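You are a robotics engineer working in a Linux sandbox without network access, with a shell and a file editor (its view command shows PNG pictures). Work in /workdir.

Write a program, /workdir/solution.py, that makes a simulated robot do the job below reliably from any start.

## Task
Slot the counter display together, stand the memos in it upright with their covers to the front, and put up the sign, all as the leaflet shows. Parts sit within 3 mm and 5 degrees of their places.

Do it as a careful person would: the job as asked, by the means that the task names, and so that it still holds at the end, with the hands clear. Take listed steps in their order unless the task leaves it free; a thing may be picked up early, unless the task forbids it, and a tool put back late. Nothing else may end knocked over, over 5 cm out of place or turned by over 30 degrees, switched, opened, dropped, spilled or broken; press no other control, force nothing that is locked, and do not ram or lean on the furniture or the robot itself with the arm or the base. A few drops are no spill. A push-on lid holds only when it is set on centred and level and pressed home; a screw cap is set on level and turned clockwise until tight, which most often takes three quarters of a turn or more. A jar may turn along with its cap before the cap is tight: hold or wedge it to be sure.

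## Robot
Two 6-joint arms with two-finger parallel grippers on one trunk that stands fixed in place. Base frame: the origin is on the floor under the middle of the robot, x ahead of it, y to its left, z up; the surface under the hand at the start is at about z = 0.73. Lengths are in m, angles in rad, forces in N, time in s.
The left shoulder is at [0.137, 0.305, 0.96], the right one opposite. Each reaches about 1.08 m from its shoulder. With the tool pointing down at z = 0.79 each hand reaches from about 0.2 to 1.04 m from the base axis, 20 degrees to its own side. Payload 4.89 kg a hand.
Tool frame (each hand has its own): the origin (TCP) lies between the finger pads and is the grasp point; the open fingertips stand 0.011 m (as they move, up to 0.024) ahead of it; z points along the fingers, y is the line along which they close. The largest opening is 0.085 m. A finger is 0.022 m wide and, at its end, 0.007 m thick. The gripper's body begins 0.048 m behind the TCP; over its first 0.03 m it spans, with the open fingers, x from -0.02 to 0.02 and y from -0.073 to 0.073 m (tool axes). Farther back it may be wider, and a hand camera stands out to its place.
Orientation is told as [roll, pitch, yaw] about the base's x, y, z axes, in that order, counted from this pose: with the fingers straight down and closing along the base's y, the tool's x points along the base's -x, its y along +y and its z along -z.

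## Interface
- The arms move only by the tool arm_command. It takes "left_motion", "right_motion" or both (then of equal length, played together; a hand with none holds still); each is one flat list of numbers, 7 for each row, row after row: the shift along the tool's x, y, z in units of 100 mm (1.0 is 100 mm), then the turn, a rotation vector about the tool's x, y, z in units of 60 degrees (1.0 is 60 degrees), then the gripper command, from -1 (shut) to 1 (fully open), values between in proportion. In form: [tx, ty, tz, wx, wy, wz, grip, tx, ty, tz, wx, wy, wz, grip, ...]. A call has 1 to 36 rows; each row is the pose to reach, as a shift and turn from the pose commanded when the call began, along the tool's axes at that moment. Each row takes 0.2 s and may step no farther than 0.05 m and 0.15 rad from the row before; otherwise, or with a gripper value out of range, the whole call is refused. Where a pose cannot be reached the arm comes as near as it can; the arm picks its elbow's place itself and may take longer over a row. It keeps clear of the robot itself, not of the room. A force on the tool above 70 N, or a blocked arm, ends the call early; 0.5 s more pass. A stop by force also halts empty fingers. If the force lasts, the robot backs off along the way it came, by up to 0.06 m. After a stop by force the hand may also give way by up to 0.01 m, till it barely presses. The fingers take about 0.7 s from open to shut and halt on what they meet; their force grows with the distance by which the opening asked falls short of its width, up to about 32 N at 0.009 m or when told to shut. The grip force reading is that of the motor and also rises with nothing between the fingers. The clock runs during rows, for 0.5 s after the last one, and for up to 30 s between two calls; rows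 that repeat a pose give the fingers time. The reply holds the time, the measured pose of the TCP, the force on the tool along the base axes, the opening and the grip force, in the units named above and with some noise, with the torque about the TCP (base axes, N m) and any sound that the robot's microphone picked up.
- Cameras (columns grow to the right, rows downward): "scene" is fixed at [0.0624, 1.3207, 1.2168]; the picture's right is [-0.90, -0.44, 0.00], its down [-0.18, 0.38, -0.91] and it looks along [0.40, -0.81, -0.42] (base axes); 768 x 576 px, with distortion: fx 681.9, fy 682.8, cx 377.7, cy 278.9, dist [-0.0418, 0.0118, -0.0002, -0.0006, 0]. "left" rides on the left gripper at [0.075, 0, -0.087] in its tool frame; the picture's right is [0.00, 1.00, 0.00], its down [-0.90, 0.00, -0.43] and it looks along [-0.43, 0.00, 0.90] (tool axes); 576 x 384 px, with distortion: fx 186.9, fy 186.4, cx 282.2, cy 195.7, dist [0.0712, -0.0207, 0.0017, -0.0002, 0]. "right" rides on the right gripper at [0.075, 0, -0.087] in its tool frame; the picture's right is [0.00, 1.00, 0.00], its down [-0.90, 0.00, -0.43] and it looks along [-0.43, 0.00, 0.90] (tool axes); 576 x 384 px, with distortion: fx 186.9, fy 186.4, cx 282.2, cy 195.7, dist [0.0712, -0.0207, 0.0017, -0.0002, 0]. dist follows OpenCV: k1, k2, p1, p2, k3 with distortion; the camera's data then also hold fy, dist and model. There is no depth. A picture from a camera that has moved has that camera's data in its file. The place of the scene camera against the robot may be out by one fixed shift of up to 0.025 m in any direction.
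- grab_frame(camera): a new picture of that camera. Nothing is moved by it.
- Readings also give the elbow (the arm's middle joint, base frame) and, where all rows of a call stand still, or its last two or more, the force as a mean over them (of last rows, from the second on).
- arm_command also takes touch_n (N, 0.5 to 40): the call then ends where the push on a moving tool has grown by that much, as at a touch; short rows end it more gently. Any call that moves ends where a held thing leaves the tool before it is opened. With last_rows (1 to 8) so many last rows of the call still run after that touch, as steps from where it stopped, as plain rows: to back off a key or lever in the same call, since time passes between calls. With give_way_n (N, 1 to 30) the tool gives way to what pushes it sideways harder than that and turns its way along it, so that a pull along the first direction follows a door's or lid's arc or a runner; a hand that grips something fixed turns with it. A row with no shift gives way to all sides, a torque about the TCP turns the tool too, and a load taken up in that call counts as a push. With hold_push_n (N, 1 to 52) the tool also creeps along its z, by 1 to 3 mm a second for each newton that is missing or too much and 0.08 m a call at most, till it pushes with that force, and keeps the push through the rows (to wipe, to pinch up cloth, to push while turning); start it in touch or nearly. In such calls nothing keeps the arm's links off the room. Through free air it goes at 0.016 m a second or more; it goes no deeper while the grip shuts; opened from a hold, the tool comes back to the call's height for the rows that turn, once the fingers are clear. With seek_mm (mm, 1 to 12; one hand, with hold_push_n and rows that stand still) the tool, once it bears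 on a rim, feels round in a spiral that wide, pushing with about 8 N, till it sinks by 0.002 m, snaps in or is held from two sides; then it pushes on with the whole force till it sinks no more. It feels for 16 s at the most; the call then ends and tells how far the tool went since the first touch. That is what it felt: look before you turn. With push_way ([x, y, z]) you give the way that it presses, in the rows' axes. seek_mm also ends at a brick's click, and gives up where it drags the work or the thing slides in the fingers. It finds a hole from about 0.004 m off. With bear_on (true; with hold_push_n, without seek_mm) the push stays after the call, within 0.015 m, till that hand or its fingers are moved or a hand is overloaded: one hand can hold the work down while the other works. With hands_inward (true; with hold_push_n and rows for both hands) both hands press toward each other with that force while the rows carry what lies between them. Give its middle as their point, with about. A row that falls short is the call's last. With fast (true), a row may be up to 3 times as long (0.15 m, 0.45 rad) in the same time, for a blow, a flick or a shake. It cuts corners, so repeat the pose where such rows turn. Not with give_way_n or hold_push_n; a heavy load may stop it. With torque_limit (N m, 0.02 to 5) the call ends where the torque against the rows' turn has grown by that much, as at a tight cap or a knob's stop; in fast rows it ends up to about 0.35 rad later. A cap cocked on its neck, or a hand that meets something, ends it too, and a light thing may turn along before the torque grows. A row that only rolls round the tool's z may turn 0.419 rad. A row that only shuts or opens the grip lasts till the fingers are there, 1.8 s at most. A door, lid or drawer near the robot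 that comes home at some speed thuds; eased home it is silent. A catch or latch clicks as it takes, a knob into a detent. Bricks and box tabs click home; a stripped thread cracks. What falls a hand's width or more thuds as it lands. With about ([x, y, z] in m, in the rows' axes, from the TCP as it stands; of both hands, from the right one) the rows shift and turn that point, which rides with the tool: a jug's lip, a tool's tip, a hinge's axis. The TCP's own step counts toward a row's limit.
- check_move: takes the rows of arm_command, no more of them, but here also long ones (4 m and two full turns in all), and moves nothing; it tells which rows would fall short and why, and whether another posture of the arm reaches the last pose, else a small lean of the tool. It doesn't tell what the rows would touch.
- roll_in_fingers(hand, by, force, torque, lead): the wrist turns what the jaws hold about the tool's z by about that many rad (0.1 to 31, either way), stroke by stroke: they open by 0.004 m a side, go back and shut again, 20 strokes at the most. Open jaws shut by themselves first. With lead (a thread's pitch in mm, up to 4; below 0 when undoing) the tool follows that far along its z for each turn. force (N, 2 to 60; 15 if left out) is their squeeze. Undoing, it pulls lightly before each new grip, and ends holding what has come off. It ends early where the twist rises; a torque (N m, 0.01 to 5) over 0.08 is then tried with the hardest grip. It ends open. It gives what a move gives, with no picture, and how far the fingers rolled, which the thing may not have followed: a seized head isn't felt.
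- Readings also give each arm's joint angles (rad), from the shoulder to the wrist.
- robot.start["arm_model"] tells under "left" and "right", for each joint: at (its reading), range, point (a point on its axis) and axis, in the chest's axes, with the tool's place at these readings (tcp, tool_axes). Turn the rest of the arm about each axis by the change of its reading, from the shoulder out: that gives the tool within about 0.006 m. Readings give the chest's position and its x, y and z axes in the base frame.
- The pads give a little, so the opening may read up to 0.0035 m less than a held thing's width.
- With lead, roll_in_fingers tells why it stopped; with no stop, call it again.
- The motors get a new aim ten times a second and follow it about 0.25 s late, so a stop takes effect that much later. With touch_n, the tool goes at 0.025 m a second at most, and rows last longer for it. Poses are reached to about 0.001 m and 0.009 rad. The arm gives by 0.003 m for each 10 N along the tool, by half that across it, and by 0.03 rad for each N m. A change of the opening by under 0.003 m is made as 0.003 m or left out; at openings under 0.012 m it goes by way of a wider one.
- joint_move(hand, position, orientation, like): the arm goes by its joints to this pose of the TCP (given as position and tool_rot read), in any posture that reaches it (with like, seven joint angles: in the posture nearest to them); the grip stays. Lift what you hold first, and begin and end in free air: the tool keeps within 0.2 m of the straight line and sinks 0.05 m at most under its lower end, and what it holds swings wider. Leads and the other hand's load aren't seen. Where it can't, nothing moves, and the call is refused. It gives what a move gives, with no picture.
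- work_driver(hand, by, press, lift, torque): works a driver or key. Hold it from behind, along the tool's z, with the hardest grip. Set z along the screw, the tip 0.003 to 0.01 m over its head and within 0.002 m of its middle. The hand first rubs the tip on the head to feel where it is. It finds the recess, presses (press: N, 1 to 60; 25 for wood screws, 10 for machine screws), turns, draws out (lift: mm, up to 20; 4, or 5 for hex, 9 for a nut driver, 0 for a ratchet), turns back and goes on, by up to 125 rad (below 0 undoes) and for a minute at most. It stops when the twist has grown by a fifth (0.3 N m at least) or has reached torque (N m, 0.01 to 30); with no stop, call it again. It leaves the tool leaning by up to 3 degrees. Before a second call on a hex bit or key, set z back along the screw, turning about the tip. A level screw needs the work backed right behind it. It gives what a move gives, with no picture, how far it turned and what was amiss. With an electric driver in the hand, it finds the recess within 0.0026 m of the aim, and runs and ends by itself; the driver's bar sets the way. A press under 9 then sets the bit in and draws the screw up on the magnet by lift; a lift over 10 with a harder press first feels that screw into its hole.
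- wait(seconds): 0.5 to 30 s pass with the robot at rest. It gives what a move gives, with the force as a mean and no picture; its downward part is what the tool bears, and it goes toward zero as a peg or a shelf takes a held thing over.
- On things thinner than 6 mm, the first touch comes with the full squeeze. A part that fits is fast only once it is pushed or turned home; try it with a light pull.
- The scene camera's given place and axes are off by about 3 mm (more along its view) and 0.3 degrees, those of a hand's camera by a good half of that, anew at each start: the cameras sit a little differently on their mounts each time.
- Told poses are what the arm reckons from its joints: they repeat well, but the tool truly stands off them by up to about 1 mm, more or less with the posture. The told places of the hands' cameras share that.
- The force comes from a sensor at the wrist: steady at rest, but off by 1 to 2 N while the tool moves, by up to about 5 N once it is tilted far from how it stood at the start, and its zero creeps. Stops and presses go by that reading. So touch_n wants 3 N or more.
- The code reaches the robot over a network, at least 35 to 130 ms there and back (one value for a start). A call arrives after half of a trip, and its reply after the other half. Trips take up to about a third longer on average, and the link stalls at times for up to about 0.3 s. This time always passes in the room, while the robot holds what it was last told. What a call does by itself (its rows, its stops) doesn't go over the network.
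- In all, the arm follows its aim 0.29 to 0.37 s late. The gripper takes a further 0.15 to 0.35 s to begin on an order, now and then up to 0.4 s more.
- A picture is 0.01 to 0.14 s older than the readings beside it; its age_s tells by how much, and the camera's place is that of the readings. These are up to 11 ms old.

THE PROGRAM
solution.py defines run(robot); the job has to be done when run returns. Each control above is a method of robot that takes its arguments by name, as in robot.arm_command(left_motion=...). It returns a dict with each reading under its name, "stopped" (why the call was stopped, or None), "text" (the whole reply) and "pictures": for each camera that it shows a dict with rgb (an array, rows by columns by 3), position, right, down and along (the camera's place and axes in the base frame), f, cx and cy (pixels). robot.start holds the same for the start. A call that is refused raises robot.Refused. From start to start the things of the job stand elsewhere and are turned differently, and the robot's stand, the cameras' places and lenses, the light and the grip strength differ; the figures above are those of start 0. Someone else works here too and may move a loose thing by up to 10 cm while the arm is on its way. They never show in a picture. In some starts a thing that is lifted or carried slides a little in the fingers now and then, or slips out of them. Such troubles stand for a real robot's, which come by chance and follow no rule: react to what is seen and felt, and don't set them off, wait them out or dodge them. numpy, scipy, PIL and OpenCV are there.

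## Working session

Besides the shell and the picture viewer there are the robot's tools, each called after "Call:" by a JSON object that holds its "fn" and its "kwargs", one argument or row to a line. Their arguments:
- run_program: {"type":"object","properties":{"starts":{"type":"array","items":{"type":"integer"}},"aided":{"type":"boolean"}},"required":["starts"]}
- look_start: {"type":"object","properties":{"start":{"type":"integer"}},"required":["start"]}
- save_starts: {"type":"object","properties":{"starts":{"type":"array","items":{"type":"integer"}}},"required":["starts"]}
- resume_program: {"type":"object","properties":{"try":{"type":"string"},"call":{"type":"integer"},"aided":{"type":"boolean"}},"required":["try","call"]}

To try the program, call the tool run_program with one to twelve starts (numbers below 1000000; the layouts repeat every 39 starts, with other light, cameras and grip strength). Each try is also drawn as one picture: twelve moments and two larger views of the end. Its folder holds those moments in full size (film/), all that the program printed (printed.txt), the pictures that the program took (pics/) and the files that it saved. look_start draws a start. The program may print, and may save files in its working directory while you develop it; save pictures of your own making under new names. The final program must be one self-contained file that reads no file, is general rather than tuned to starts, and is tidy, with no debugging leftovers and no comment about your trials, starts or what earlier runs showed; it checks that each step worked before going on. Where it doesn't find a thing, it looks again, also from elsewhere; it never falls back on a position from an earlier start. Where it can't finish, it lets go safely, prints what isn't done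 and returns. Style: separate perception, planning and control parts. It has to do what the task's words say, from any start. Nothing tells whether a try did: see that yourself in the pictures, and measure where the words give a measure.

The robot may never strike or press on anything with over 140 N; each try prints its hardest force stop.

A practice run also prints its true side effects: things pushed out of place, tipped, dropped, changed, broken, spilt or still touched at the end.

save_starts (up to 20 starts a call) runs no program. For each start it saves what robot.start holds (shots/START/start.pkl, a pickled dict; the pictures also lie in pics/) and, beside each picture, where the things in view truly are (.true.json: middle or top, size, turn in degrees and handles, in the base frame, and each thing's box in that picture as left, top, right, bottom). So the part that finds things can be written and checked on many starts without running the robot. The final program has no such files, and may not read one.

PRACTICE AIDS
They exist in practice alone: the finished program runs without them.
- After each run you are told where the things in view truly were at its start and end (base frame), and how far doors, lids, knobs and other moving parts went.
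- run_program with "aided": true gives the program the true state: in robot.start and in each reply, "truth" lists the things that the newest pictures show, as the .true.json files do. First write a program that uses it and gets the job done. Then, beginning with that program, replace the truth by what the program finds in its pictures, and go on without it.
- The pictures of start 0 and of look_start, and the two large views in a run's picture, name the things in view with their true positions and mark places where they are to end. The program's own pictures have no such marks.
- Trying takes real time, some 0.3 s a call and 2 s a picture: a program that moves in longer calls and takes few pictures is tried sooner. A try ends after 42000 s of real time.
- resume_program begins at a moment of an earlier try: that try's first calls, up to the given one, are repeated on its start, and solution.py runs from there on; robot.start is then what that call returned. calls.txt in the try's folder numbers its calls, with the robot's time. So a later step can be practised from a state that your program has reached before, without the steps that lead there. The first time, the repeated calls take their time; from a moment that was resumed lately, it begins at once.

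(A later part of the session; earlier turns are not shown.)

```bash
cd /workdir && cat src/g_control.py src/e_scene.py
```

```text
# ======================================================================================
# Control
# ======================================================================================

ROW_SHIFT, ROW_TURN, MOST_ROWS = 0.04, 0.13, 36
THINNEST = 0.0008
RESTING, WORKING, WATCHING = "resting", "working", "watching"


class Trouble(Exception):
    """A move or a check did not go as planned."""


class Hand:
    """One arm: where it is told to be, where it reads itself to be, and what it holds."""

    def __init__(self, side, start):
        self.side = side
        self.arm = Arm(start["arm_model"][side], np.array(start["chest position"]))
        self.mount = Mount(spread(1.8, 1.8, 2.5, 0.18, 0.18, 0.18))
        self.frame = Body(None, np.eye(4))
        self.load, self.duty = None, RESTING
        self.read(start)
        self.aim, self.asked = self.pose, self.opening

    @property
    def pose(self):
        return self.frame.local

    @property
    def joints(self):
        return self.arm.joints(self.pose)

    def read(self, reply):
        turn = Rotation.from_euler("xyz", reply[self.side + "_tool_rot"]).as_matrix() @ FINGERS_DOWN
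        self.frame.local = pose(reply[self.side + "_position"], turn)
        self.opening = float(np.clip(reply[self.side + "_grip_width"], 0, WIDEST))
        self.force = np.array(reply[self.side + "_force"])

    def tool(self, loaded=True):
        """The gripper, with what it holds, in the tool frame."""
        load = [self.load.shape.boxes.at(self.load.local)] if loaded and self.load else []
        return Boxes.join([gripper_boxes(max(self.opening, self.asked)), *load])

    def pick(self):
        """How the hand holds its load."""
        return Pick(self, self.load, inv(self.load.local))

    def boxes(self, round_gripper, round_arm, at=None):
        """The gripper and the arm with these margins, where they are or at one or several tool poses."""
        at = self.pose if at is None else at
        return Boxes.join([gripper_boxes(self.opening).grown(round_gripper).at(at),
                           self.arm.links(self.arm.joints(at)).grown(round_arm)])


class Rig:
    """The robot's controls: rows of poses, the grip and the cameras."""

    def __init__(self, robot):
        self.robot = robot
        self.hands = [Hand(side, robot.start) for side in ("left", "right")]
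        self.scene_mount = Mount(spread(15, 15, 15, 0.4, 0.4, 0.4))
        self.calibrated = False
        self.dither = np.random.default_rng(0)

    def other(self, hand):
        return self.hands[hand is self.hands[0]]

    def view(self, hand, picture, firm=False):
        """A picture from a hand's camera, or with no hand from the scene camera."""
        mount = hand.mount if hand else self.scene_mount
        if self.calibrated:
            play = spread(0.5, 0.3, 0.3, 0.04, 0.04, 0.04) if firm else spread(1.3, 1.3, 1.3, *[0.1 if hand else 0.03] * 3)
            mount = Mount(play, mount.local, firm)
        boxes = [gripper_boxes(h.opening, with_camera=False).at(h.pose).grown(0.0007) if h is hand
                 else h.boxes(0.0015, 0.006) for h in self.hands]
        return View(picture, mount, Boxes.join(boxes))

    def look(self, hand=None, firm=False):
        camera = hand.side if hand else "scene"
        return self.view(hand, self.robot.grab_frame(camera=camera)["pictures"][camera], firm)

    def follow(self, hand, poses, opening=None, **options):
        """Lead the tool through the poses, one row each. Returns why it was stopped, if it was."""
        hand.asked = hand.asked if opening is None else opening
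        grip = float(np.clip(2 * hand.asked / WIDEST - 1, -1, 1))
        for first in range(0, len(poses), MOST_ROWS):
            batch = poses[first:first + MOST_ROWS]
            steps = [twist(inv(hand.aim) @ T) for T in batch]
            rows = [float(v) for s in steps for v in (*s[:3] / 0.1, *s[3:] / (60 * DEG), grip)]
            reply = self.robot.arm_command(**{hand.side + "_motion": rows}, **options)
            for each in self.hands:
                each.read(reply)
            miss = twist(inv(hand.pose) @ batch[-1])
            astray = reply["stopped"] or norm(miss[:3]) > 0.004 or norm(miss[3:]) > 0.03
            hand.aim = hand.pose if astray else batch[-1]
            for each in self.hands:
                if each.load and each.opening < THINNEST:
                    raise Trouble(f"the {each.load.shape.name} has left the fingers")
            if reply["stopped"]:
                note('stopped', reply["stopped"], hand.force)
                return reply["stopped"]
        return None

    def go(self, hand, goal, step=ROW_SHIFT, **options):
        """Move the tool straight to a pose."""
        return self.follow(hand, line(hand.aim, goal, step, ROW_TURN), **options)

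    def swing(self, hand, postures, **options):
        """Move the arm through joint postures."""
        poses = []
        for a, b in zip([hand.arm.joints(hand.aim)] + postures, postures):
            fine = hand.arm.tool(np.linspace(a, b, 41))
            steps = np.array([twist(D) for D in inv(fine[:-1]) @ fine[1:]])
            rows = 40 * max(norm(steps[:, :3], axis=1).max() / ROW_SHIFT, norm(steps[:, 3:], axis=1).max() / ROW_TURN)
            poses += list(hand.arm.tool(np.linspace(a, b, int(rows) + 2)[1:]))
        return self.follow(hand, poses, **options)

    def grip(self, hand, opening):
        """Open or shut the fingers where the hand is."""
        self.follow(hand, [hand.aim] * 4, opening)

    def settle(self, hand, goal, misfit, tries=8):
        """Bring the tool so near a pose that the misfit of its reading is under 1.

        The arm comes to rest on a coarse grid of poses, so the aim is varied a little from try to try.
        """
        self.go(hand, goal, 0.02)
        bias = np.zeros(6)
        for k in range(tries):
            if misfit(hand.pose) < 1 + 0.15 * k:
                break
            bias += 0.5 * twist(inv(hand.pose) @ goal)
            self.go(hand, goal @ untwist(bias + self.dither.uniform(-1, 1, 6) * spread(0.7, 0.3, 0, 0.15, 0.1, 0.1)))
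        note('settle', k, misfit(hand.pose))

    def lower(self, hand, depth, touch):
        """Let the tool slowly straight down until it meets something. Returns whether it did."""
        return bool(self.go(hand, shifted(hand.aim, -depth * UP), 0.0015, touch_n=touch))
class Scene:
    """What is known of the things on the table, and the ways to bring that up to date from pictures."""

    ON_TABLE = spread(3, 3, 0, 0, 0, 1)
    AREA = (0.05, -0.7), (1.35, 1.2)
    STANDS = (RAIL_RACK, LONG_RACK, SHORT_RACK, UPRIGHT_RACK, BASE, LEAFLET)

    def __init__(self):
        self.bodies = []
        self.stands = {}
        self.fitter = Fitter(self.bodies)
        self.least_share = {shape: 0.18 if shape is LEAFLET else 0.3 for shape in self.STANDS}
        self.good_share = dict.fromkeys(self.STANDS, 0.42)

    def group(self, root):
        """A stand, followed by what it carries."""
        return [root] + [b for b in self.bodies if root in b.lineage()[1:]]

    def borne_out(self, views, root):
        """How well the views show a stand with what it carries, leaving out the white rails, which glare hides."""
        return self.fitter.match(views, [b for b in self.group(root) if b.shape is not RAIL])

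    def obstacles(self, without=()):
        return Boxes.join(b.boxes for b in self.bodies if b not in without)

    def unused(self):
        """The parts that are not yet in the display."""
        return [b for b in self.bodies if b not in self.stands.values() and b.parent is not self.stands[BASE]]

    def skyline(self):
        """The height of the tallest thing of the kit that stands on the table."""
        stands = [root for root in self.stands.values() if root.shape is not LEAFLET]
        return max([b.boxes.corners()[:, 2].max() for root in stands for b in self.group(root)], default=TABLE_Z)

    def footprint(self, further=()):
        """The outline round all stands, inside which there is sure to be table, and round further points."""
        corners = np.concatenate([np.reshape(further, (-1, 3))] + [root.boxes.corners() for root in self.stands.values()])
        return cv2.convexHull(corners[:, :2].astype(np.float32))

    def forget(self):
        self.bodies.clear()
        self.stands.clear()

    def discover(self, views, enough):
        """Look for the stands that are still missing: the racks, the base and the leaflet."""
        survey = Survey(views, *self.AREA)
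        for shape in self.STANDS:
            if shape not in self.stands:
                root = Body(shape, np.eye(4))
                members = [root] + [Body(part, seat, root, RACK_PLAY[part]) for part, seat in RACK_SEATS.get(shape, [])]
                if self.place(members, survey, np.arange(0, 360, 4) * DEG, enough):
                    self.stands[shape] = root
                    self.bodies += members
        return len(self.stands) == len(self.STANDS)

    def find_again(self, views, root):
        """Look for a stand round the place where it was last seen."""
        middle, yaws = root.pose[:2, 3], heading(root.pose) + np.arange(-60, 61, 3) * DEG
        return self.place(self.group(root), Survey(views, middle - 0.34, middle + 0.34), yaws, 0.6)

    def place(self, members, survey, yaws, enough):
        """Put a stand, with what it carries, where the survey's pictures show it best, if that scores enough."""
        root, others = members[0], self.obstacles(members)
        layout = [(b.shape, inv(root.pose) @ b.pose) for b in members]
        scored = []
        before = root.local
        for colours, root.local in survey.places(layout, 14, yaws):
            if len(scored) < 6 and root.boxes.gap(others) > -0.012:
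                views = nearest_views(survey.views, root, 4)
                self.fitter.search(views, members, root, spread(12, 12, 0, 0, 0, 4), tries=1500)
                self.fitter.refine(views, members, {root: self.ON_TABLE}, widths=(1.5, 1.0))
                scored.append((self.fitter.match(views, members).share + 0.5 * colours, colours, root.local))
        note('place', root.shape.name, *['%.2f/%.2f(%d,%d,%d)' % (s - c / 2, c, *(twist(T)[[0, 1, 5]] / [MM, MM, DEG])) for s, c, T in scored])
        score, _, best = max(scored, key=lambda entry: entry[0], default=(0, 0, before))
        root.local = best if score > enough else before
        return score > enough

    def fit(self, views, bodies, widths=(1.5, 1.0, 0.7, 0.7)):
        """Refine the bodies, and the cameras' mounts with them, each within its play."""
        movers = list(bodies) + [view.mount for view in views]
        plays = {m: self.ON_TABLE if m.play is None else m.play for m in movers}
        return self.fitter.refine(views, bodies, plays, {m: m.seat for m in movers if m.play is not None}, widths)

    def fit_all(self, views):
        """Refine everything at once, with the cameras' mounts taken anew."""
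        for view in views:
            view.mount.local = view.mount.seat
        self.fit(views, self.bodies, (2.5, 2.0, 1.5))
        self.fit(views, self.bodies)

    def track(self, views, root, span=spread(10, 6, 0, 0, 0, 1.5)):
        """Bring a stand and what it carries up to date. False if the views do not show it where it was."""
        group = self.group(root)
        before = {mover: mover.local for mover in group + [view.mount for view in views]}
        leading = [view for view in views if view.mount.firm] or views
        self.fitter.search(leading, group, root, span, tries=2500)
        for view in views:
            if view not in leading:
                self.fitter.search([view], group, view.mount, spread(3, 3, 3), tries=500)
        self.fit(views, group, (2.0, 1.5, 1.0, 0.7))
        match = self.borne_out(views, root)
        note('track', root.shape.name, *match, mm(inv(before[root]) @ root.local)[[0, 1, 5]], *[x for v in views[:3] for x in ('|', *self.fitter.match([v], group), mm(inv(v.mount.seat) @ v.mount.local)[:3].round(1))])
        if match.share < self.good_share[root.shape]:
            note('lost', root.shape.name, *match)
            for mover, local in before.items():
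                mover.local = local
        return match.share >= self.good_share[root.shape]

    def locate(self, views, part, span, pivot=np.eye(4), others=()):
        """Find a part within a span of where it is thought to be, or of one of the other poses given.

        It is moved far only if that fits better. Returns the share of its edges that are borne out.
        """
        start, found = part.local, []
        for k, part.local in enumerate((start, start, *others)):
            if k:
                self.fitter.search(views, [part], part, span, pivot)
            self.fitter.refine(views, [part], {part: part.play})
            found.append((self.fitter.match(views, [part]).share - 0.04 * min(k, 2), part.local))
        share, part.local = max(found, key=lambda entry: entry[0])
        note('locate', part.shape.name, *[s for s, T in found], mm(inv(start) @ part.local), *['%.2f/%d' % self.fitter.match([v], [part]) for v in views])
        return share

    def out_of_place(self, views):
        """The stands, with their shares of edges borne out, that the views should show well but do not."""
        matches = {root: self.borne_out(views, root) for root in self.stands.values()}
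        note('stands', *['%.2f/%d' % m for m in matches.values()])
        return [(root, share) for root, (share, count) in matches.items()
                if count > 100 and share < self.least_share[root.shape]]

    def align_camera(self, view):
        """Find how the scene camera truly stands, from the things whose places are known."""
        self.fitter.search([view], self.bodies, view.mount, spread(30, 30, 30))
        self.fitter.refine([view], self.bodies, {view.mount: view.mount.play}, widths=(2, 1.5, 1, 0.7, 0.7))
        note('scene camera', mm(view.mount.local), *self.fitter.match([view], self.bodies))

    def face_hues(self, views, body, xs, side, zs):
        """For each view that faces it, a patch of one face of a part (x by z), not a number where hidden."""
        depth = side * (body.shape.boxes.halves[0, 1] / MM + 0.2)
        points = carry(body.pose, np.array(list(itertools.product(xs, [depth], zs))) * MM)
        for view in views:
            if side * body.pose[:3, 1] @ unit(view.pose[:3, 3] - points.mean(0)) > 0.15:
                hues = view.sample(view.hues, view.project(points))
                hues[~view.sees(points, self.obstacles([body]).grown(0.002))] = np.nan
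                yield hues.reshape(len(xs), len(zs), 3)

    def lettering(self, views, body, side, xs, zs):
        """How much a band on one face of a part ripples with print."""
        ripples = [abs(np.diff(patch[..., 0].mean(1), 2)) for patch in self.face_hues(views, body, xs, side, zs)]
        return np.nanmean(np.concatenate(ripples + [np.full(1, 0.03)]))

    def read_memos(self, views):
        """Turn each memo so that its cover is the face with the title, and give it its colour.

        Where the two faces look much alike, its neighbours in the rack decide.
        """
        for rack in (self.stands[LONG_RACK], self.stands[SHORT_RACK]):
            memos = self.group(rack)[1:]
            front, back = np.log([[self.lettering(views, memo, side, range(-24, 25, 3), range(112, 118))
                                   for memo in memos] for side in (-1, 1)])
            note('memo', front - back)
            for memo, doubt in zip(memos, back - front + np.mean(back - front)):
                memo.seat = memo.local = memo.seat @ standing(0, 0, 0, np.pi * (doubt > 0))
            self.track(nearest_views(views, rack, 4), rack, spread(7, 2, 0, 0, 0, 1))
        memos, angles = [b for b in self.bodies if b.shape is MEMO], []
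        for memo in memos:
            patches = [p.reshape(-1, 3) for side in (-1, 1)
                       for p in self.face_hues(views, memo, range(-24, 25, 6), side, range(84, 123, 4))]
            _, red, yellow = np.nanmedian(np.concatenate(patches + [np.zeros((1, 3))]), 0)
            angles.append(wrap(np.arctan2(yellow, red) - 70 * DEG))
        note('colours', np.sort(angles) / DEG + 70)
        for rank, k in enumerate(np.argsort(angles)):
            memos[k].colour = ("purple", "orange", "teal")[rank * 3 // len(memos)]

    def read_name_rail(self, views):
        """Turn the name rail so that its front is the face with the lettering."""
        rail = next(b for b in self.bodies if b.shape is NAME_RAIL)
        front, back = (self.lettering(views, rail, side, range(-39, 40, 3), range(20, 30)) for side in (-1, 1))
        note('lettering', front, back)
        rail.seat = rail.local = rail.seat @ standing(0, 0, 0, np.pi * (back > max(0.065, 2 * front)))


def align_hand_camera(view, tool):
    """Find how a hand's camera truly sits, from the open gripper in its picture and the tool's pose."""
    fitter, gripper, mount = Fitter([]), [Body(gripper_outline(), tool)], view.mount
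    fitter.search([view], gripper, mount, spread(6, 6, 7), tries=40000)
    fitter.refine([view], gripper, {mount: mount.play}, {mount: mount.seat})
    note('fingers', mm(mount.local), *fitter.match([view], gripper))
    if fitter.match([view], gripper).share > 0.45:
        mount.seat, mount.play = mount.local, spread(0.2, 0.4, 0.3, 0.1, 0.08, 0.08)
    mount.local = mount.seat


def nearest_views(views, body, count):
    """The views that show a body largest."""
    points = body.boxes.corners()

    def size(view):
        return view.sees(points, Boxes()).mean() * view.focal[0] / norm(view.pose[:3, 3] - points.mean(0))

    return sorted(views, key=size, reverse=True)[:count]
```

```bash
cd /workdir && cat src/a_geometry.py src/b_kit.py
```

```text
"""Slot the counter display together, stand the memos in it and put up the sign.

The file has five parts: geometry, the kit, perception, planning and control.
Lengths are in metres, except in the kit's drawings, which are in millimetres.
"""
import itertools
from collections import namedtuple
from functools import cached_property, lru_cache

import cv2
import numpy as np
from scipy.spatial.transform import Rotation

# ======================================================================================
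# Geometry
# ======================================================================================

MM = 0.001
DEG = np.pi / 180
UP = np.array([0.0, 0.0, 1.0])
FINGERS_DOWN = np.diag([-1.0, 1.0, -1.0])
inv = np.linalg.inv
norm = np.linalg.norm


def unit(v):
    v = np.asarray(v, float)
    return v / np.maximum(norm(v, axis=-1, keepdims=True), 1e-12)


def wrap(angle):
    return (angle + np.pi) % (2 * np.pi) - np.pi


def pose(place=(0, 0, 0), turn=(0, 0, 0)):
    """A 4 x 4 pose from a place and a rotation vector or matrix."""
    turn = np.asarray(turn, float)
    T = np.eye(4)
    T[:3, :3] = turn if turn.ndim == 2 else Rotation.from_rotvec(turn).as_matrix()
    T[:3, 3] = place
    return T


def standing(x, y, z, yaw=0.0):
    return pose((x, y, z), (0, 0, yaw))


def twist(T):
    """The shift and the rotation vector of a pose, as six numbers."""
    return np.r_[T[:3, 3], Rotation.from_matrix(T[:3, :3]).as_rotvec()]


def untwist(six):
    return pose(six[:3], six[3:])


def spread(x=0.0, y=0.0, z=0.0, roll=0.0, pitch=0.0, yaw=0.0):
    """How far a pose may be off, along and about its own axes, in millimetres and degrees."""
    return np.array([x * MM, y * MM, z * MM, roll * DEG, pitch * DEG, yaw * DEG])


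def shifted(T, by):
    return pose(by) @ T


def carry(T, points):
    return np.asarray(points) @ T[:3, :3].T + T[:3, 3]


def heading(T):
    return np.arctan2(T[1, 0], T[0, 0])


def line(start, end, step, turn_step=0.14):
    """Poses along the straight way from start (left out) to end."""
    shift = end[:3, 3] - start[:3, 3]
    turn = twist(inv(start) @ end)[3:]
    count = int(max(1, np.ceil(norm(shift) / step - 1e-6), np.ceil(norm(turn) / turn_step)))
    return [shifted(start @ pose(turn=turn * k / count), shift * k / count) for k in range(1, count + 1)]


class Boxes:
    """A set of oriented boxes: what hides things from a camera and what a hand must avoid."""

    def __init__(self, frames=(), halves=()):
        self.frames = np.array(frames, float).reshape(-1, 4, 4)
        self.halves = np.array(halves, float).reshape(-1, 3)

    @staticmethod
    def drawn(*spans):
        """Boxes given as (x0, x1, y0, y1, z0, z1) in millimetres."""
        spans = np.array(spans, float).reshape(-1, 3, 2) * MM
        return Boxes([pose(s.mean(1)) for s in spans], abs(spans[..., 1] - spans[..., 0]) / 2)

    @staticmethod
    def bars(starts, ends, across, halves):
        """Boxes that run from point to point, with the given half widths."""
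        along = unit(ends - starts)
        side = unit(np.cross(along, across))
        frames = np.zeros(along.shape[:-1] + (4, 4))
        frames[..., :3, :] = np.stack([np.cross(side, along), side, along, (starts + ends) / 2], -1)
        frames[..., 3, 3] = 1
        length = norm(ends - starts, axis=-1)[..., None] / 2
        return Boxes(frames, np.concatenate([np.broadcast_to(halves, length.shape[:-1] + (2,)), length], -1))

    @staticmethod
    def join(sets):
        sets = [Boxes()] + list(sets)
        return Boxes(np.concatenate([s.frames for s in sets]), np.concatenate([s.halves for s in sets]))

    def at(self, T):
        """These boxes at a pose, or at each of several poses."""
        frames = np.asarray(T).reshape(-1, 1, 4, 4) @ self.frames
        return Boxes(frames, np.tile(self.halves, (len(frames), 1)))

    def grown(self, by):
        return Boxes(self.frames, np.maximum(self.halves + by, 1e-5))

    def corners(self):
        signs = np.array(list(itertools.product((-1, 1), repeat=3)))
        local = signs * self.halves[:, None]
        return (local @ self.frames[:, :3, :3].transpose(0, 2, 1) + self.frames[:, None, :3, 3]).reshape(-1, 3)

    def gaps(self, other, enough=0.05):
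        """Each box's least distance to other boxes (below zero where they overlap), up to enough."""
        span, other_span = ((abs(b.frames[:, :3, :3]) @ b.halves[..., None])[..., 0] for b in (self, other))
        near = np.ones((len(span), len(other_span)), bool)
        for k in range(3):
            near &= abs(other.frames[:, k, 3] - self.frames[:, k, 3, None]) < span[:, k, None] + other_span[:, k] + enough
        least, pairs = np.full(len(span), float(enough)), np.argwhere(near)
        for first in range(0, len(pairs), 20000):
            i, j = pairs[first:first + 20000].T
            np.minimum.at(least, i, self._apart(self.frames[i], self.halves[i], other.frames[j], other.halves[j]))
        return least

    @staticmethod
    def _apart(frames, halves, other_frames, other_halves):
        """For pairs of boxes, the widest gap along any of the axes that may separate them."""
        a, b = frames[:, :3, :3].transpose(0, 2, 1), other_frames[:, :3, :3].transpose(0, 2, 1)
        crossed = np.cross(a[:, :, None], b[:, None]).reshape(-1, 9, 3)
        crossed = np.where(norm(crossed, axis=-1, keepdims=True) > 1e-3, unit(crossed), a[:, :1])
        axes = np.concatenate([a, b, crossed], 1)
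        reach = (abs(axes @ frames[:, :3, :3]) @ halves[..., None]
                 + abs(axes @ other_frames[:, :3, :3]) @ other_halves[..., None])
        return (abs(axes @ (other_frames[:, :3, 3:] - frames[:, :3, 3:])) - reach).max(1)[:, 0]

    def gap(self, other, enough=0.05):
        return self.gaps(other, enough).min(initial=enough)

    def gaps_at(self, poses, other, enough=0.05):
        """The gap to other boxes with these boxes at each of several poses."""
        return self.at(poses).gaps(other, enough).reshape(-1, len(self.frames)).min(1, initial=enough)

    def hide(self, eye, points):
        """Which points are hidden from the eye by one of the boxes."""
        hidden = np.zeros(len(points), bool)
        rays = points - eye
        length = norm(rays, axis=1)
        for T, half in zip(self.frames, self.halves):
            middle = T[:3, 3] - eye
            ahead = rays @ middle / length
            near = np.nonzero((middle @ middle - ahead ** 2 < half @ half) & ~hidden)[0]
            if len(near):
                origin, way = -middle @ T[:3, :3], rays[near] @ T[:3, :3] + 1e-12
                a, b = (-half - origin) / way, (half - origin) / way
                enter, leave = np.minimum(a, b).max(1), np.maximum(a, b).min(1)
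                hidden[near] = (enter < leave) & (enter < 1) & (leave > 0)
        return hidden


class Arm:
    """Closed-form kinematics of one arm, in the posture that it has at the start."""

    JOINTS = [0, 1, 3, 4, 5, 6]
    LINK_HALVES = np.array([0.062, 0.06, 0.045, 0.045, 0.045, 0.042])

    def __init__(self, model, chest):
        point = np.array(model["point"])[self.JOINTS] + chest
        axis = unit(np.array(model["axis"])[self.JOINTS])
        tool = pose(np.array(model["tcp"]) + chest, np.array(model["tool_axes"]).T)
        side, along = axis[1], tool[:3, 2]
        self.limits = np.array(model["range"])[self.JOINTS]
        self.foot = point[0]
        self.hand = (tool[:3, 3] - point[4]) @ along
        wrist = tool[:3, 3] - self.hand * along
        self.upper, self.fore, self.link = (
            norm(np.cross(v, side)) for v in (point[2] - point[1], point[3] - point[2], wrist - point[3]))
        self.offset = (wrist - self.foot) @ side
        ways = [UP, side, side, side, np.cross(along, side), along]
        self.signs = np.sign([a @ w for a, w in zip(axis, ways)])
        self.zero = np.array(model["at"])[self.JOINTS] - self.signs * self._angles(tool)

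    def _angles(self, T):
        along = T[..., :3, 2]
        wrist = T[..., :3, 3] - self.hand * along - self.foot
        with np.errstate(invalid="ignore"):
            swing = (np.arctan2(wrist[..., 1], wrist[..., 0])
                     - np.arcsin(self.offset / norm(wrist[..., :2], axis=-1)))
            ahead = np.stack([np.cos(swing), np.sin(swing), 0 * swing], -1)
            side = np.cross(UP, ahead)
            link = unit(np.cross(along, side))
            end = wrist - self.link * link
            r, h = (end * ahead).sum(-1), end[..., 2]
            elbow = np.arccos((r * r + h * h - self.upper ** 2 - self.fore ** 2) / (2 * self.upper * self.fore))
        shoulder = np.arctan2(r, h) - np.arctan2(self.fore * np.sin(elbow), self.upper + self.fore * np.cos(elbow))
        pitch = np.arctan2((link * ahead).sum(-1), link[..., 2]) - shoulder - elbow
        lean = np.arctan2((along * side).sum(-1), (along * np.cross(side, link)).sum(-1))
        x = T[..., :3, 0]
        roll = np.arctan2(-(x * np.cross(along, link)).sum(-1), -(x * link).sum(-1))
        return np.stack([swing, shoulder, elbow, pitch, lean, roll], -1)

    def joints(self, T):
        """The joint angles for tool poses; not a number where out of reach."""
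        middle = self.limits.mean(1)
        return middle + wrap(self.zero + self.signs * self._angles(np.asarray(T)) - middle)

    def lean(self, q):
        """How far the tool leans out of the arm's plane. The wrist is singular at a right angle."""
        return q[..., 4] - self.zero[4]

    def _chain(self, q):
        swing, shoulder, elbow, pitch, lean, roll = np.moveaxis((q - self.zero) * self.signs, -1, 0)[..., None]
        ahead = np.concatenate([np.cos(swing), np.sin(swing), 0 * swing], -1)
        side = np.cross(UP, ahead)
        upper, fore, link = (np.sin(a) * ahead + np.cos(a) * UP
                             for a in (shoulder, shoulder + elbow, shoulder + elbow + pitch))
        along = np.cos(lean) * np.cross(side, link) + np.sin(lean) * side
        x = -np.cos(roll) * link - np.sin(roll) * np.cross(along, link)
        bend = self.foot + self.upper * upper
        end = bend + self.fore * fore
        across = self.offset * side
        wrist = end + across + self.link * link
        return (self.foot + across, bend + across, bend, end, end + across, wrist), x, along

    def tool(self, q):
        """The tool poses for joint angles."""
        chain, x, along = self._chain(q)
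        T = np.zeros(q.shape[:-1] + (4, 4))
        T[..., :3, :] = np.stack([x, np.cross(along, x), along, chain[-1] + self.hand * along], -1)
        T[..., 3, 3] = 1
        return T

    def links(self, q):
        """The arm's links as boxes, for one posture or several."""
        chain, _, along = self._chain(q)
        points = np.stack(chain + (chain[-1] + 0.1 * along,), -2)
        starts, ends = points[..., :-1, :], points[..., 1:, :]
        beyond = unit(ends - starts) * self.LINK_HALVES[:, None]
        return Boxes.bars(starts - beyond, ends + beyond * [[1], [1], [1], [1], [1], [0]],
                          np.array([0.01, 0.02, 1.0]), np.c_[self.LINK_HALVES, self.LINK_HALVES])


# ======================================================================================
# The kit: shapes of its parts, and their places as the leaflet shows them.
# A part's frame: x along its face, y through it from front to back, z up from its foot.
# ======================================================================================

TABLE_Z = 0.73
X, Y, Z = np.eye(3)


class Shape:
    """Solid boxes, sampled edges (each with the normals of its two faces) and coloured marks."""

    def __init__(self, name, *spans):
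        self.name = name
        self.boxes = Boxes.drawn(*spans)
        self.edges = np.zeros((0, 4, 3))
        self.marks = []

    def edge(self, a, b, face, other_face, spacing=4.0):
        a, b = np.array(a, float), np.array(b, float)
        count = int(round(norm(b - a) / spacing))
        rows = [[(a + (b - a) * (k + 0.5) / count) * MM, unit(b - a), face, other_face] for k in range(count)]
        self.edges = np.concatenate([self.edges, np.reshape(rows, (-1, 4, 3))])
        return self

    def prism(self, outline, low, high, axis=1, spacing=4.0):
        """The edges of an anticlockwise outline that is drawn out along one axis."""
        def point(uv, w):
            return np.insert(np.array(uv, float), axis, w)

        ends = list(zip(outline, outline[1:] + outline[:1]))
        rims = [unit(point((b[1] - a[1], a[0] - b[0]), 0)) for a, b in ends]
        for k, (a, b) in enumerate(ends):
            for w, sign in ((low, -1), (high, 1)):
                self.edge(point(a, w), point(b, w), rims[k], point((0, 0), sign), spacing)
            if rims[k] @ rims[k - 1] < 0.8:
                self.edge(point(a, low), point(a, high), rims[k], rims[k - 1], spacing)
        return self

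    def block(self, x0, x1, y0, y1, z0, z1, spacing=4.0):
        return self.prism([(x0, z0), (x1, z0), (x1, z1), (x0, z1)], y0, y1, spacing=spacing)

    def mark(self, look, xs, ys, z, weight=1.0):
        """Points with this look from wherever they are seen (or seldom, with a weight below 0).

        A look is a colour, or "edge": one along x, or with a weight below 0 one along y.
        """
        self.marks.append((look, np.array(list(itertools.product(xs, ys, [z])), float) * MM, weight))
        return self


SLOTS_X = (-132, -44, 44, 132)
RAILS_YZ = ((-28.5, 12), (-9.5, 42), (9.5, 72), (28.5, 72))
POCKETS_X = (-88, 0, 88)
POCKETS_YZ = ((-19, 12), (0, 42), (19, 72))
SIGN_XYZ = (154, 0, 16)
TOP_STEP_Y = 25.8
COLUMNS = ("orange", "teal", "purple")


def base_shape():
    end, side, low, high, slot, wall, hole = 164, 44.3, -11.7, 7.3, 2.3, 36.8, 4.3
    shape = Shape("base", (-end, end, -side, side, 0, 12), (-end, end, low, side, 0, 42),
                  (-end, end, high, side, 0, 72))
    shape.prism([(-side, 0), (side, 0), (side, 72), (high, 72), (high, 42), (low, 42), (low, 12), (-side, 12)],
                -end, end, axis=0, spacing=6)
    stairs = [(-wall, 12), (low, 12), (low, 42), (high, 42), (high, 72), (wall, 72)]
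    for x in SLOTS_X:
        for (a, b), face in zip(zip(stairs, stairs[1:]), itertools.cycle((Z, -Y))):
            for sign in (-1, 1):
                shape.edge((x + sign * slot, *a), (x + sign * slot, *b), face, face, 2.5)
        for y, z in (stairs[0], stairs[-1]):
            shape.edge((x - 1, y, z), (x + 1, y, z), Z, Z, 1)
    x, y = SIGN_XYZ[:2]
    for sign in (-1, 1):
        shape.edge((x + sign * hole, y - 3, 42), (x + sign * hole, y + 3, 42), Z, Z, 1.5)
        shape.edge((x - 3, y + sign * hole, 42), (x + 3, y + sign * hole, 42), Z, Z, 1.5)
    along = range(-156, 157, 24)
    shape.mark("walnut", along, (14, 37), 72).mark("walnut", along, (-37, 0, 37), 12)
    shape.mark("walnut", along, (52,), 72, -0.4).mark("walnut", along, (-52,), 12, -0.4)
    shape.mark("walnut", (-172, 172), (14, 37), 72, -0.3).mark("walnut", (-172, 172), (-37, -14), 12, -0.3)
    return shape.mark("edge", along, (side,), 72, 0.6).mark("edge", along, (-side,), 12, 0.4)


def upright_shape():
    shape = Shape("upright", (-36.5, -26, -2, 2, 0, 28), (-36.5, -31, -2, 2, 0, 46), (-26, -7, -2, 2, 0, 58),
                  (-20, -12, -2, 2, 0, 70), (-7, 36.5, -2, 2, 0, 88), (2, 36.5, -2, 2, 0, 106))
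    shape.mark("birch", (-20, 0, 15, 30), (0,), 40).mark("birch", (5, 20, 32), (0,), 84)
    shape.mark("birch", (-46, 46), (0,), 40, -0.5).mark("edge", (8, 20, 32), (0,), 106, 0.6)
    return shape.prism([
        (-35.5, 0), (35.5, 0), (36.5, 1), (36.5, 104.3), (35, 106), (32.3, 106), (30.8, 104.3), (30.8, 88),
        (26.2, 88), (26.2, 104.3), (24.7, 106), (13.3, 106), (11.8, 104.3), (11.8, 88), (7.2, 88), (7.2, 103),
        (5.5, 105.7), (-6, 80), (-7.2, 74), (-7.2, 58), (-11.8, 58), (-11.8, 73), (-13.5, 75.7), (-25, 50),
        (-26.2, 44), (-26.2, 28), (-30.8, 28), (-30.8, 44.3), (-32.3, 46), (-35, 46), (-36.5, 44.3), (-36.5, 1),
    ], -2, 2, spacing=3)


def rail_shape(name, colour):
    outline = [(-144, 40), (-144, 1.5), (-142.5, 0)]
    for x in SLOTS_X:
        outline += [(x - 3.8, 0), (x - 2.3, 1.5), (x - 2.3, 20), (x + 2.3, 20), (x + 2.3, 1.5), (x + 3.8, 0)]
    shape = Shape(name, (-144, 144, -2, 2, 0, 40))
    shape.prism(outline + [(142.5, 0), (144, 1.5), (144, 40)], -2, 2, spacing=4.5)
    for sign in (-1, 1):
        shape.edge((sign * 144, -1, 40), (sign * 144, 1, 40), Z, sign * X, 0.7)
    along = range(-135, 136, 30)
    shape.mark("edge", along, (0,), 40).mark(colour, along, (0,), 24, 3.0 if colour == "crimson" else 0.3)
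    return shape.mark("crimson", (-155, 155), (0,), 24, -0.5)


def memo_shape():
    shape = Shape("memo", (-40.5, 40.5, -4, 4, 0, 127))
    shape.block(-35.5, 40.5, -4, 4, 0, 127)
    shape.mark("cover", (-25, 0, 30), (0,), 84).mark("cover", (-50, 50), (0,), 106, -0.4)
    shape.mark("edge", (-30, -10, 10, 33), (0,), 127).mark("plain", (-25, 0, 30), (0,), 127, 0.4)
    return shape.edge((40.5, -2.5, 127), (40.5, 2.5, 127), Z, X, 1)


def sign_shape():
    shape = Shape("sign", (-4, 4, -4, 4, 0, 122), (4, 54, -1, 1, 84, 120))
    shape.block(-4, 4, -4, 4, 0, 122, 3)
    return shape.block(4, 54, -1, 1, 84, 120, 3).mark("yellow", (15, 30, 45), (0,), 104)


def leaflet_shape():
    """An A3 sheet that leans back by 30 degrees on its stand."""
    slope, face = np.array([0, 0.5, 0.866]), np.array([0, -0.866, 0.5])
    shape = Shape("leaflet", (-210, 210, 10, 190, 0, 6))
    sheet = Boxes.bars(np.zeros((1, 3)), 300 * MM * slope[None], X, np.array([210, 2]) * MM).at(pose(-3 * MM * face))
    shape.boxes = Boxes.join([shape.boxes, sheet])
    corners = [-210 * X, 210 * X, 210 * X + 297 * slope, -210 * X + 297 * slope]
    for a, b in zip(corners, corners[1:] + corners[:1]):
        shape.edge(a, b, face, face, 8)
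    panels = (-165, -135, -65, -35, 35, 65, 135, 165)
    for xs, up, weight in ((panels, 218, 1), (panels, 135, 1), ((-130, -100, -75, 20, 90, 160), 48, 1),
                           ((-200, -185, -25, -5, 200), 48, -0.7), ((-203, -100, 0, 97, 203), 135, -0.7)):
        shape.mark("dark", xs, (up * slope[1],), up * slope[2], weight)
    return shape.mark("edge", range(-200, 201, 40), (297 * slope[1],), 297 * slope[2])


def rack_shape(name, slots, width, *spans):
    """A wooden rack with slots of this width across its first block."""
    shape = Shape(name, *spans)
    for span in spans:
        x0, x1, y0, y1, _, top = span
        shape.block(*span, spacing=6).mark("wood", (x0 + 8, 0, x1 - 8), (y0 + 8, y1 - 8), top, 0.5)
    x0, x1, _, _, _, top = spans[0]
    for y, side in itertools.product(slots, (-0.5, 0.5)):
        shape.edge((x0, y + side * width, top), (x1, y + side * width, top), Z, Z, 8)
    return shape


BASE, UPRIGHT, MEMO, SIGN, LEAFLET = base_shape(), upright_shape(), memo_shape(), sign_shape(), leaflet_shape()
NAME_RAIL, RAIL = rail_shape("name rail", "crimson"), rail_shape("rail", "plain")
UPRIGHT_SLOTS, RAIL_SLOTS = (60, 20, -20, -60), (-54, -18, 18, 54)
LONG_SLOTS, SHORT_SLOTS = (-84, -42, 0, 42, 84), (-63, -21, 21, 63)
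UPRIGHT_RACK = rack_shape("upright rack", UPRIGHT_SLOTS, 4.6, (-31.6, 31.6, -76.4, 76.4, 0, 22),
                          (-20, 20, -112, -76.4, 0, 30.2))
RAIL_RACK = rack_shape("rail rack", RAIL_SLOTS, 4.8, (-109.2, 109.2, -70, 70, 0, 18.8))
LONG_RACK = rack_shape("long memo rack", LONG_SLOTS, 9, (-29.8, 29.8, -102.4, 102.4, 0, 30))
SHORT_RACK = rack_shape("short memo rack", SHORT_SLOTS, 9, (-29.8, 29.8, -81.4, 81.4, 0, 30))

RACK_PLAY = {UPRIGHT: spread(0.8, 0.4, 0.1, 1.2, 0.1, 0.3), SIGN: spread(0.7, 0.7, 0.3, 2.5, 2.5, 4),
             NAME_RAIL: spread(1, 0.4, 0.1, 2, 0.03, 0.2), RAIL: spread(1, 0.4, 0.1, 2, 0.03, 0.2),
             MEMO: spread(1, 0.6, 0.1, 1.2, 0.1, 0.5)}
RACK_SEATS = {
    UPRIGHT_RACK: [(UPRIGHT, standing(0, y * MM, 6 * MM)) for y in UPRIGHT_SLOTS]
    + [(SIGN, standing(0, -96.5 * MM, 8.5 * MM, -90 * DEG))],
    RAIL_RACK: [(NAME_RAIL if y < -50 else RAIL, standing(0, y * MM, 6 * MM)) for y in RAIL_SLOTS],
    LONG_RACK: [(MEMO, standing(0, y * MM, 6 * MM)) for y in LONG_SLOTS],
    SHORT_RACK: [(MEMO, standing(0, y * MM, 6 * MM)) for y in SHORT_SLOTS],
}


WIDEST = 0.085
CAMERA_PLACE = np.array([0.075, 0, -0.087])


def finger_tip(opening):
    """How far the fingertips stand ahead of the TCP, in millimetres."""
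    return 24 - 57 + np.sqrt(57 ** 2 - (opening / MM / 2 - 6.2) ** 2)


def gripper_boxes(opening, with_camera=True):
    """The gripper in the tool frame."""
    w, tip = opening / MM / 2, finger_tip(opening)
    spans = [(-20, 20, -25, 25, -75, -48), (-30, 30, -43, 43, -95, -68), (-39, 39, -39, 39, -145, -88),
             (-57, -28, -18, 18, -120, -78)]
    if with_camera:
        spans += [(30, 101, -16, 16, -132, -96), (78, 96, -16, 16, -96, -82)]
    starts, ends, halves = [], [], []
    for s in (-1, 1):
        spans += [(-11, 11, s * w, s * (w + 6.5), tip - 37.5, tip),
                  (-7.5, 7.5, s * w, s * (w + 13.3), tip - 45, tip - 6)]
        inner, outer = (0, s * (w + 7), tip - 44), (0, s * (w + 24), tip - 50)
        starts += [inner, outer, inner]
        ends += [(0, s * 13, -77), (0, s * (58 + w / 4), -72 - w / 2.5), outer]
        halves += [(19.5, 7), (14, 7.5), (8, 6)]
    starts, ends = np.array(starts) * MM, np.array(ends) * MM
    beyond = unit(ends - starts) * 6 * MM
    return Boxes.join([Boxes.drawn(*spans), Boxes.bars(starts - beyond, ends + beyond, X, np.array(halves) * MM)])


def gripper_outline():
    """Edges of the wide open gripper that its own camera sees against the room: pads, inner links and body."""
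    shape = Shape("gripper")
    ends = (((10.3, 43.6, 7.4), (10.3, 49, 8)), ((10.3, 49.5, 6.6), (10.3, 49.5, 1.6)),
            ((-10.8, 42.6, 3.5), (-10.8, 42.6, -24.5)), ((-4.7, 41.9, 8.6), (8.3, 41.9, 8.6)),
            ((18.9, 29, -50.4), (18.9, 20.4, -60.4)), ((10.6, 9, -49.4), (10.6, 14, -49.4)))
    for (a, b), side in itertools.product(ends, (-1, 1)):
        shape.edge(np.multiply(a, (1, side, 1)), np.multiply(b, (1, side, 1)), X, -Z, 1)
    return shape


class Body:
    """A thing in the room: its shape, its pose on whatever carries it, and its play about its seat there."""

    def __init__(self, shape, local, parent=None, play=None):
        self.shape, self.local, self.parent = shape, local, parent
        self.seat, self.play = local, play
        self.colour = None

    @property
    def pose(self):
        return self.local if self.parent is None else self.parent.pose @ self.local

    @property
    def boxes(self):
        return self.shape.boxes.at(self.pose)

    def lineage(self):
        return [self] + (self.parent.lineage() if self.parent else [])

    def hand_to(self, parent, play, seat=None):
        """Change what carries this body, leaving it where it is."""
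        self.local = self.pose if parent is None else inv(parent.pose) @ self.pose
        self.parent, self.play, self.seat = parent, play, self.local if seat is None else seat
```

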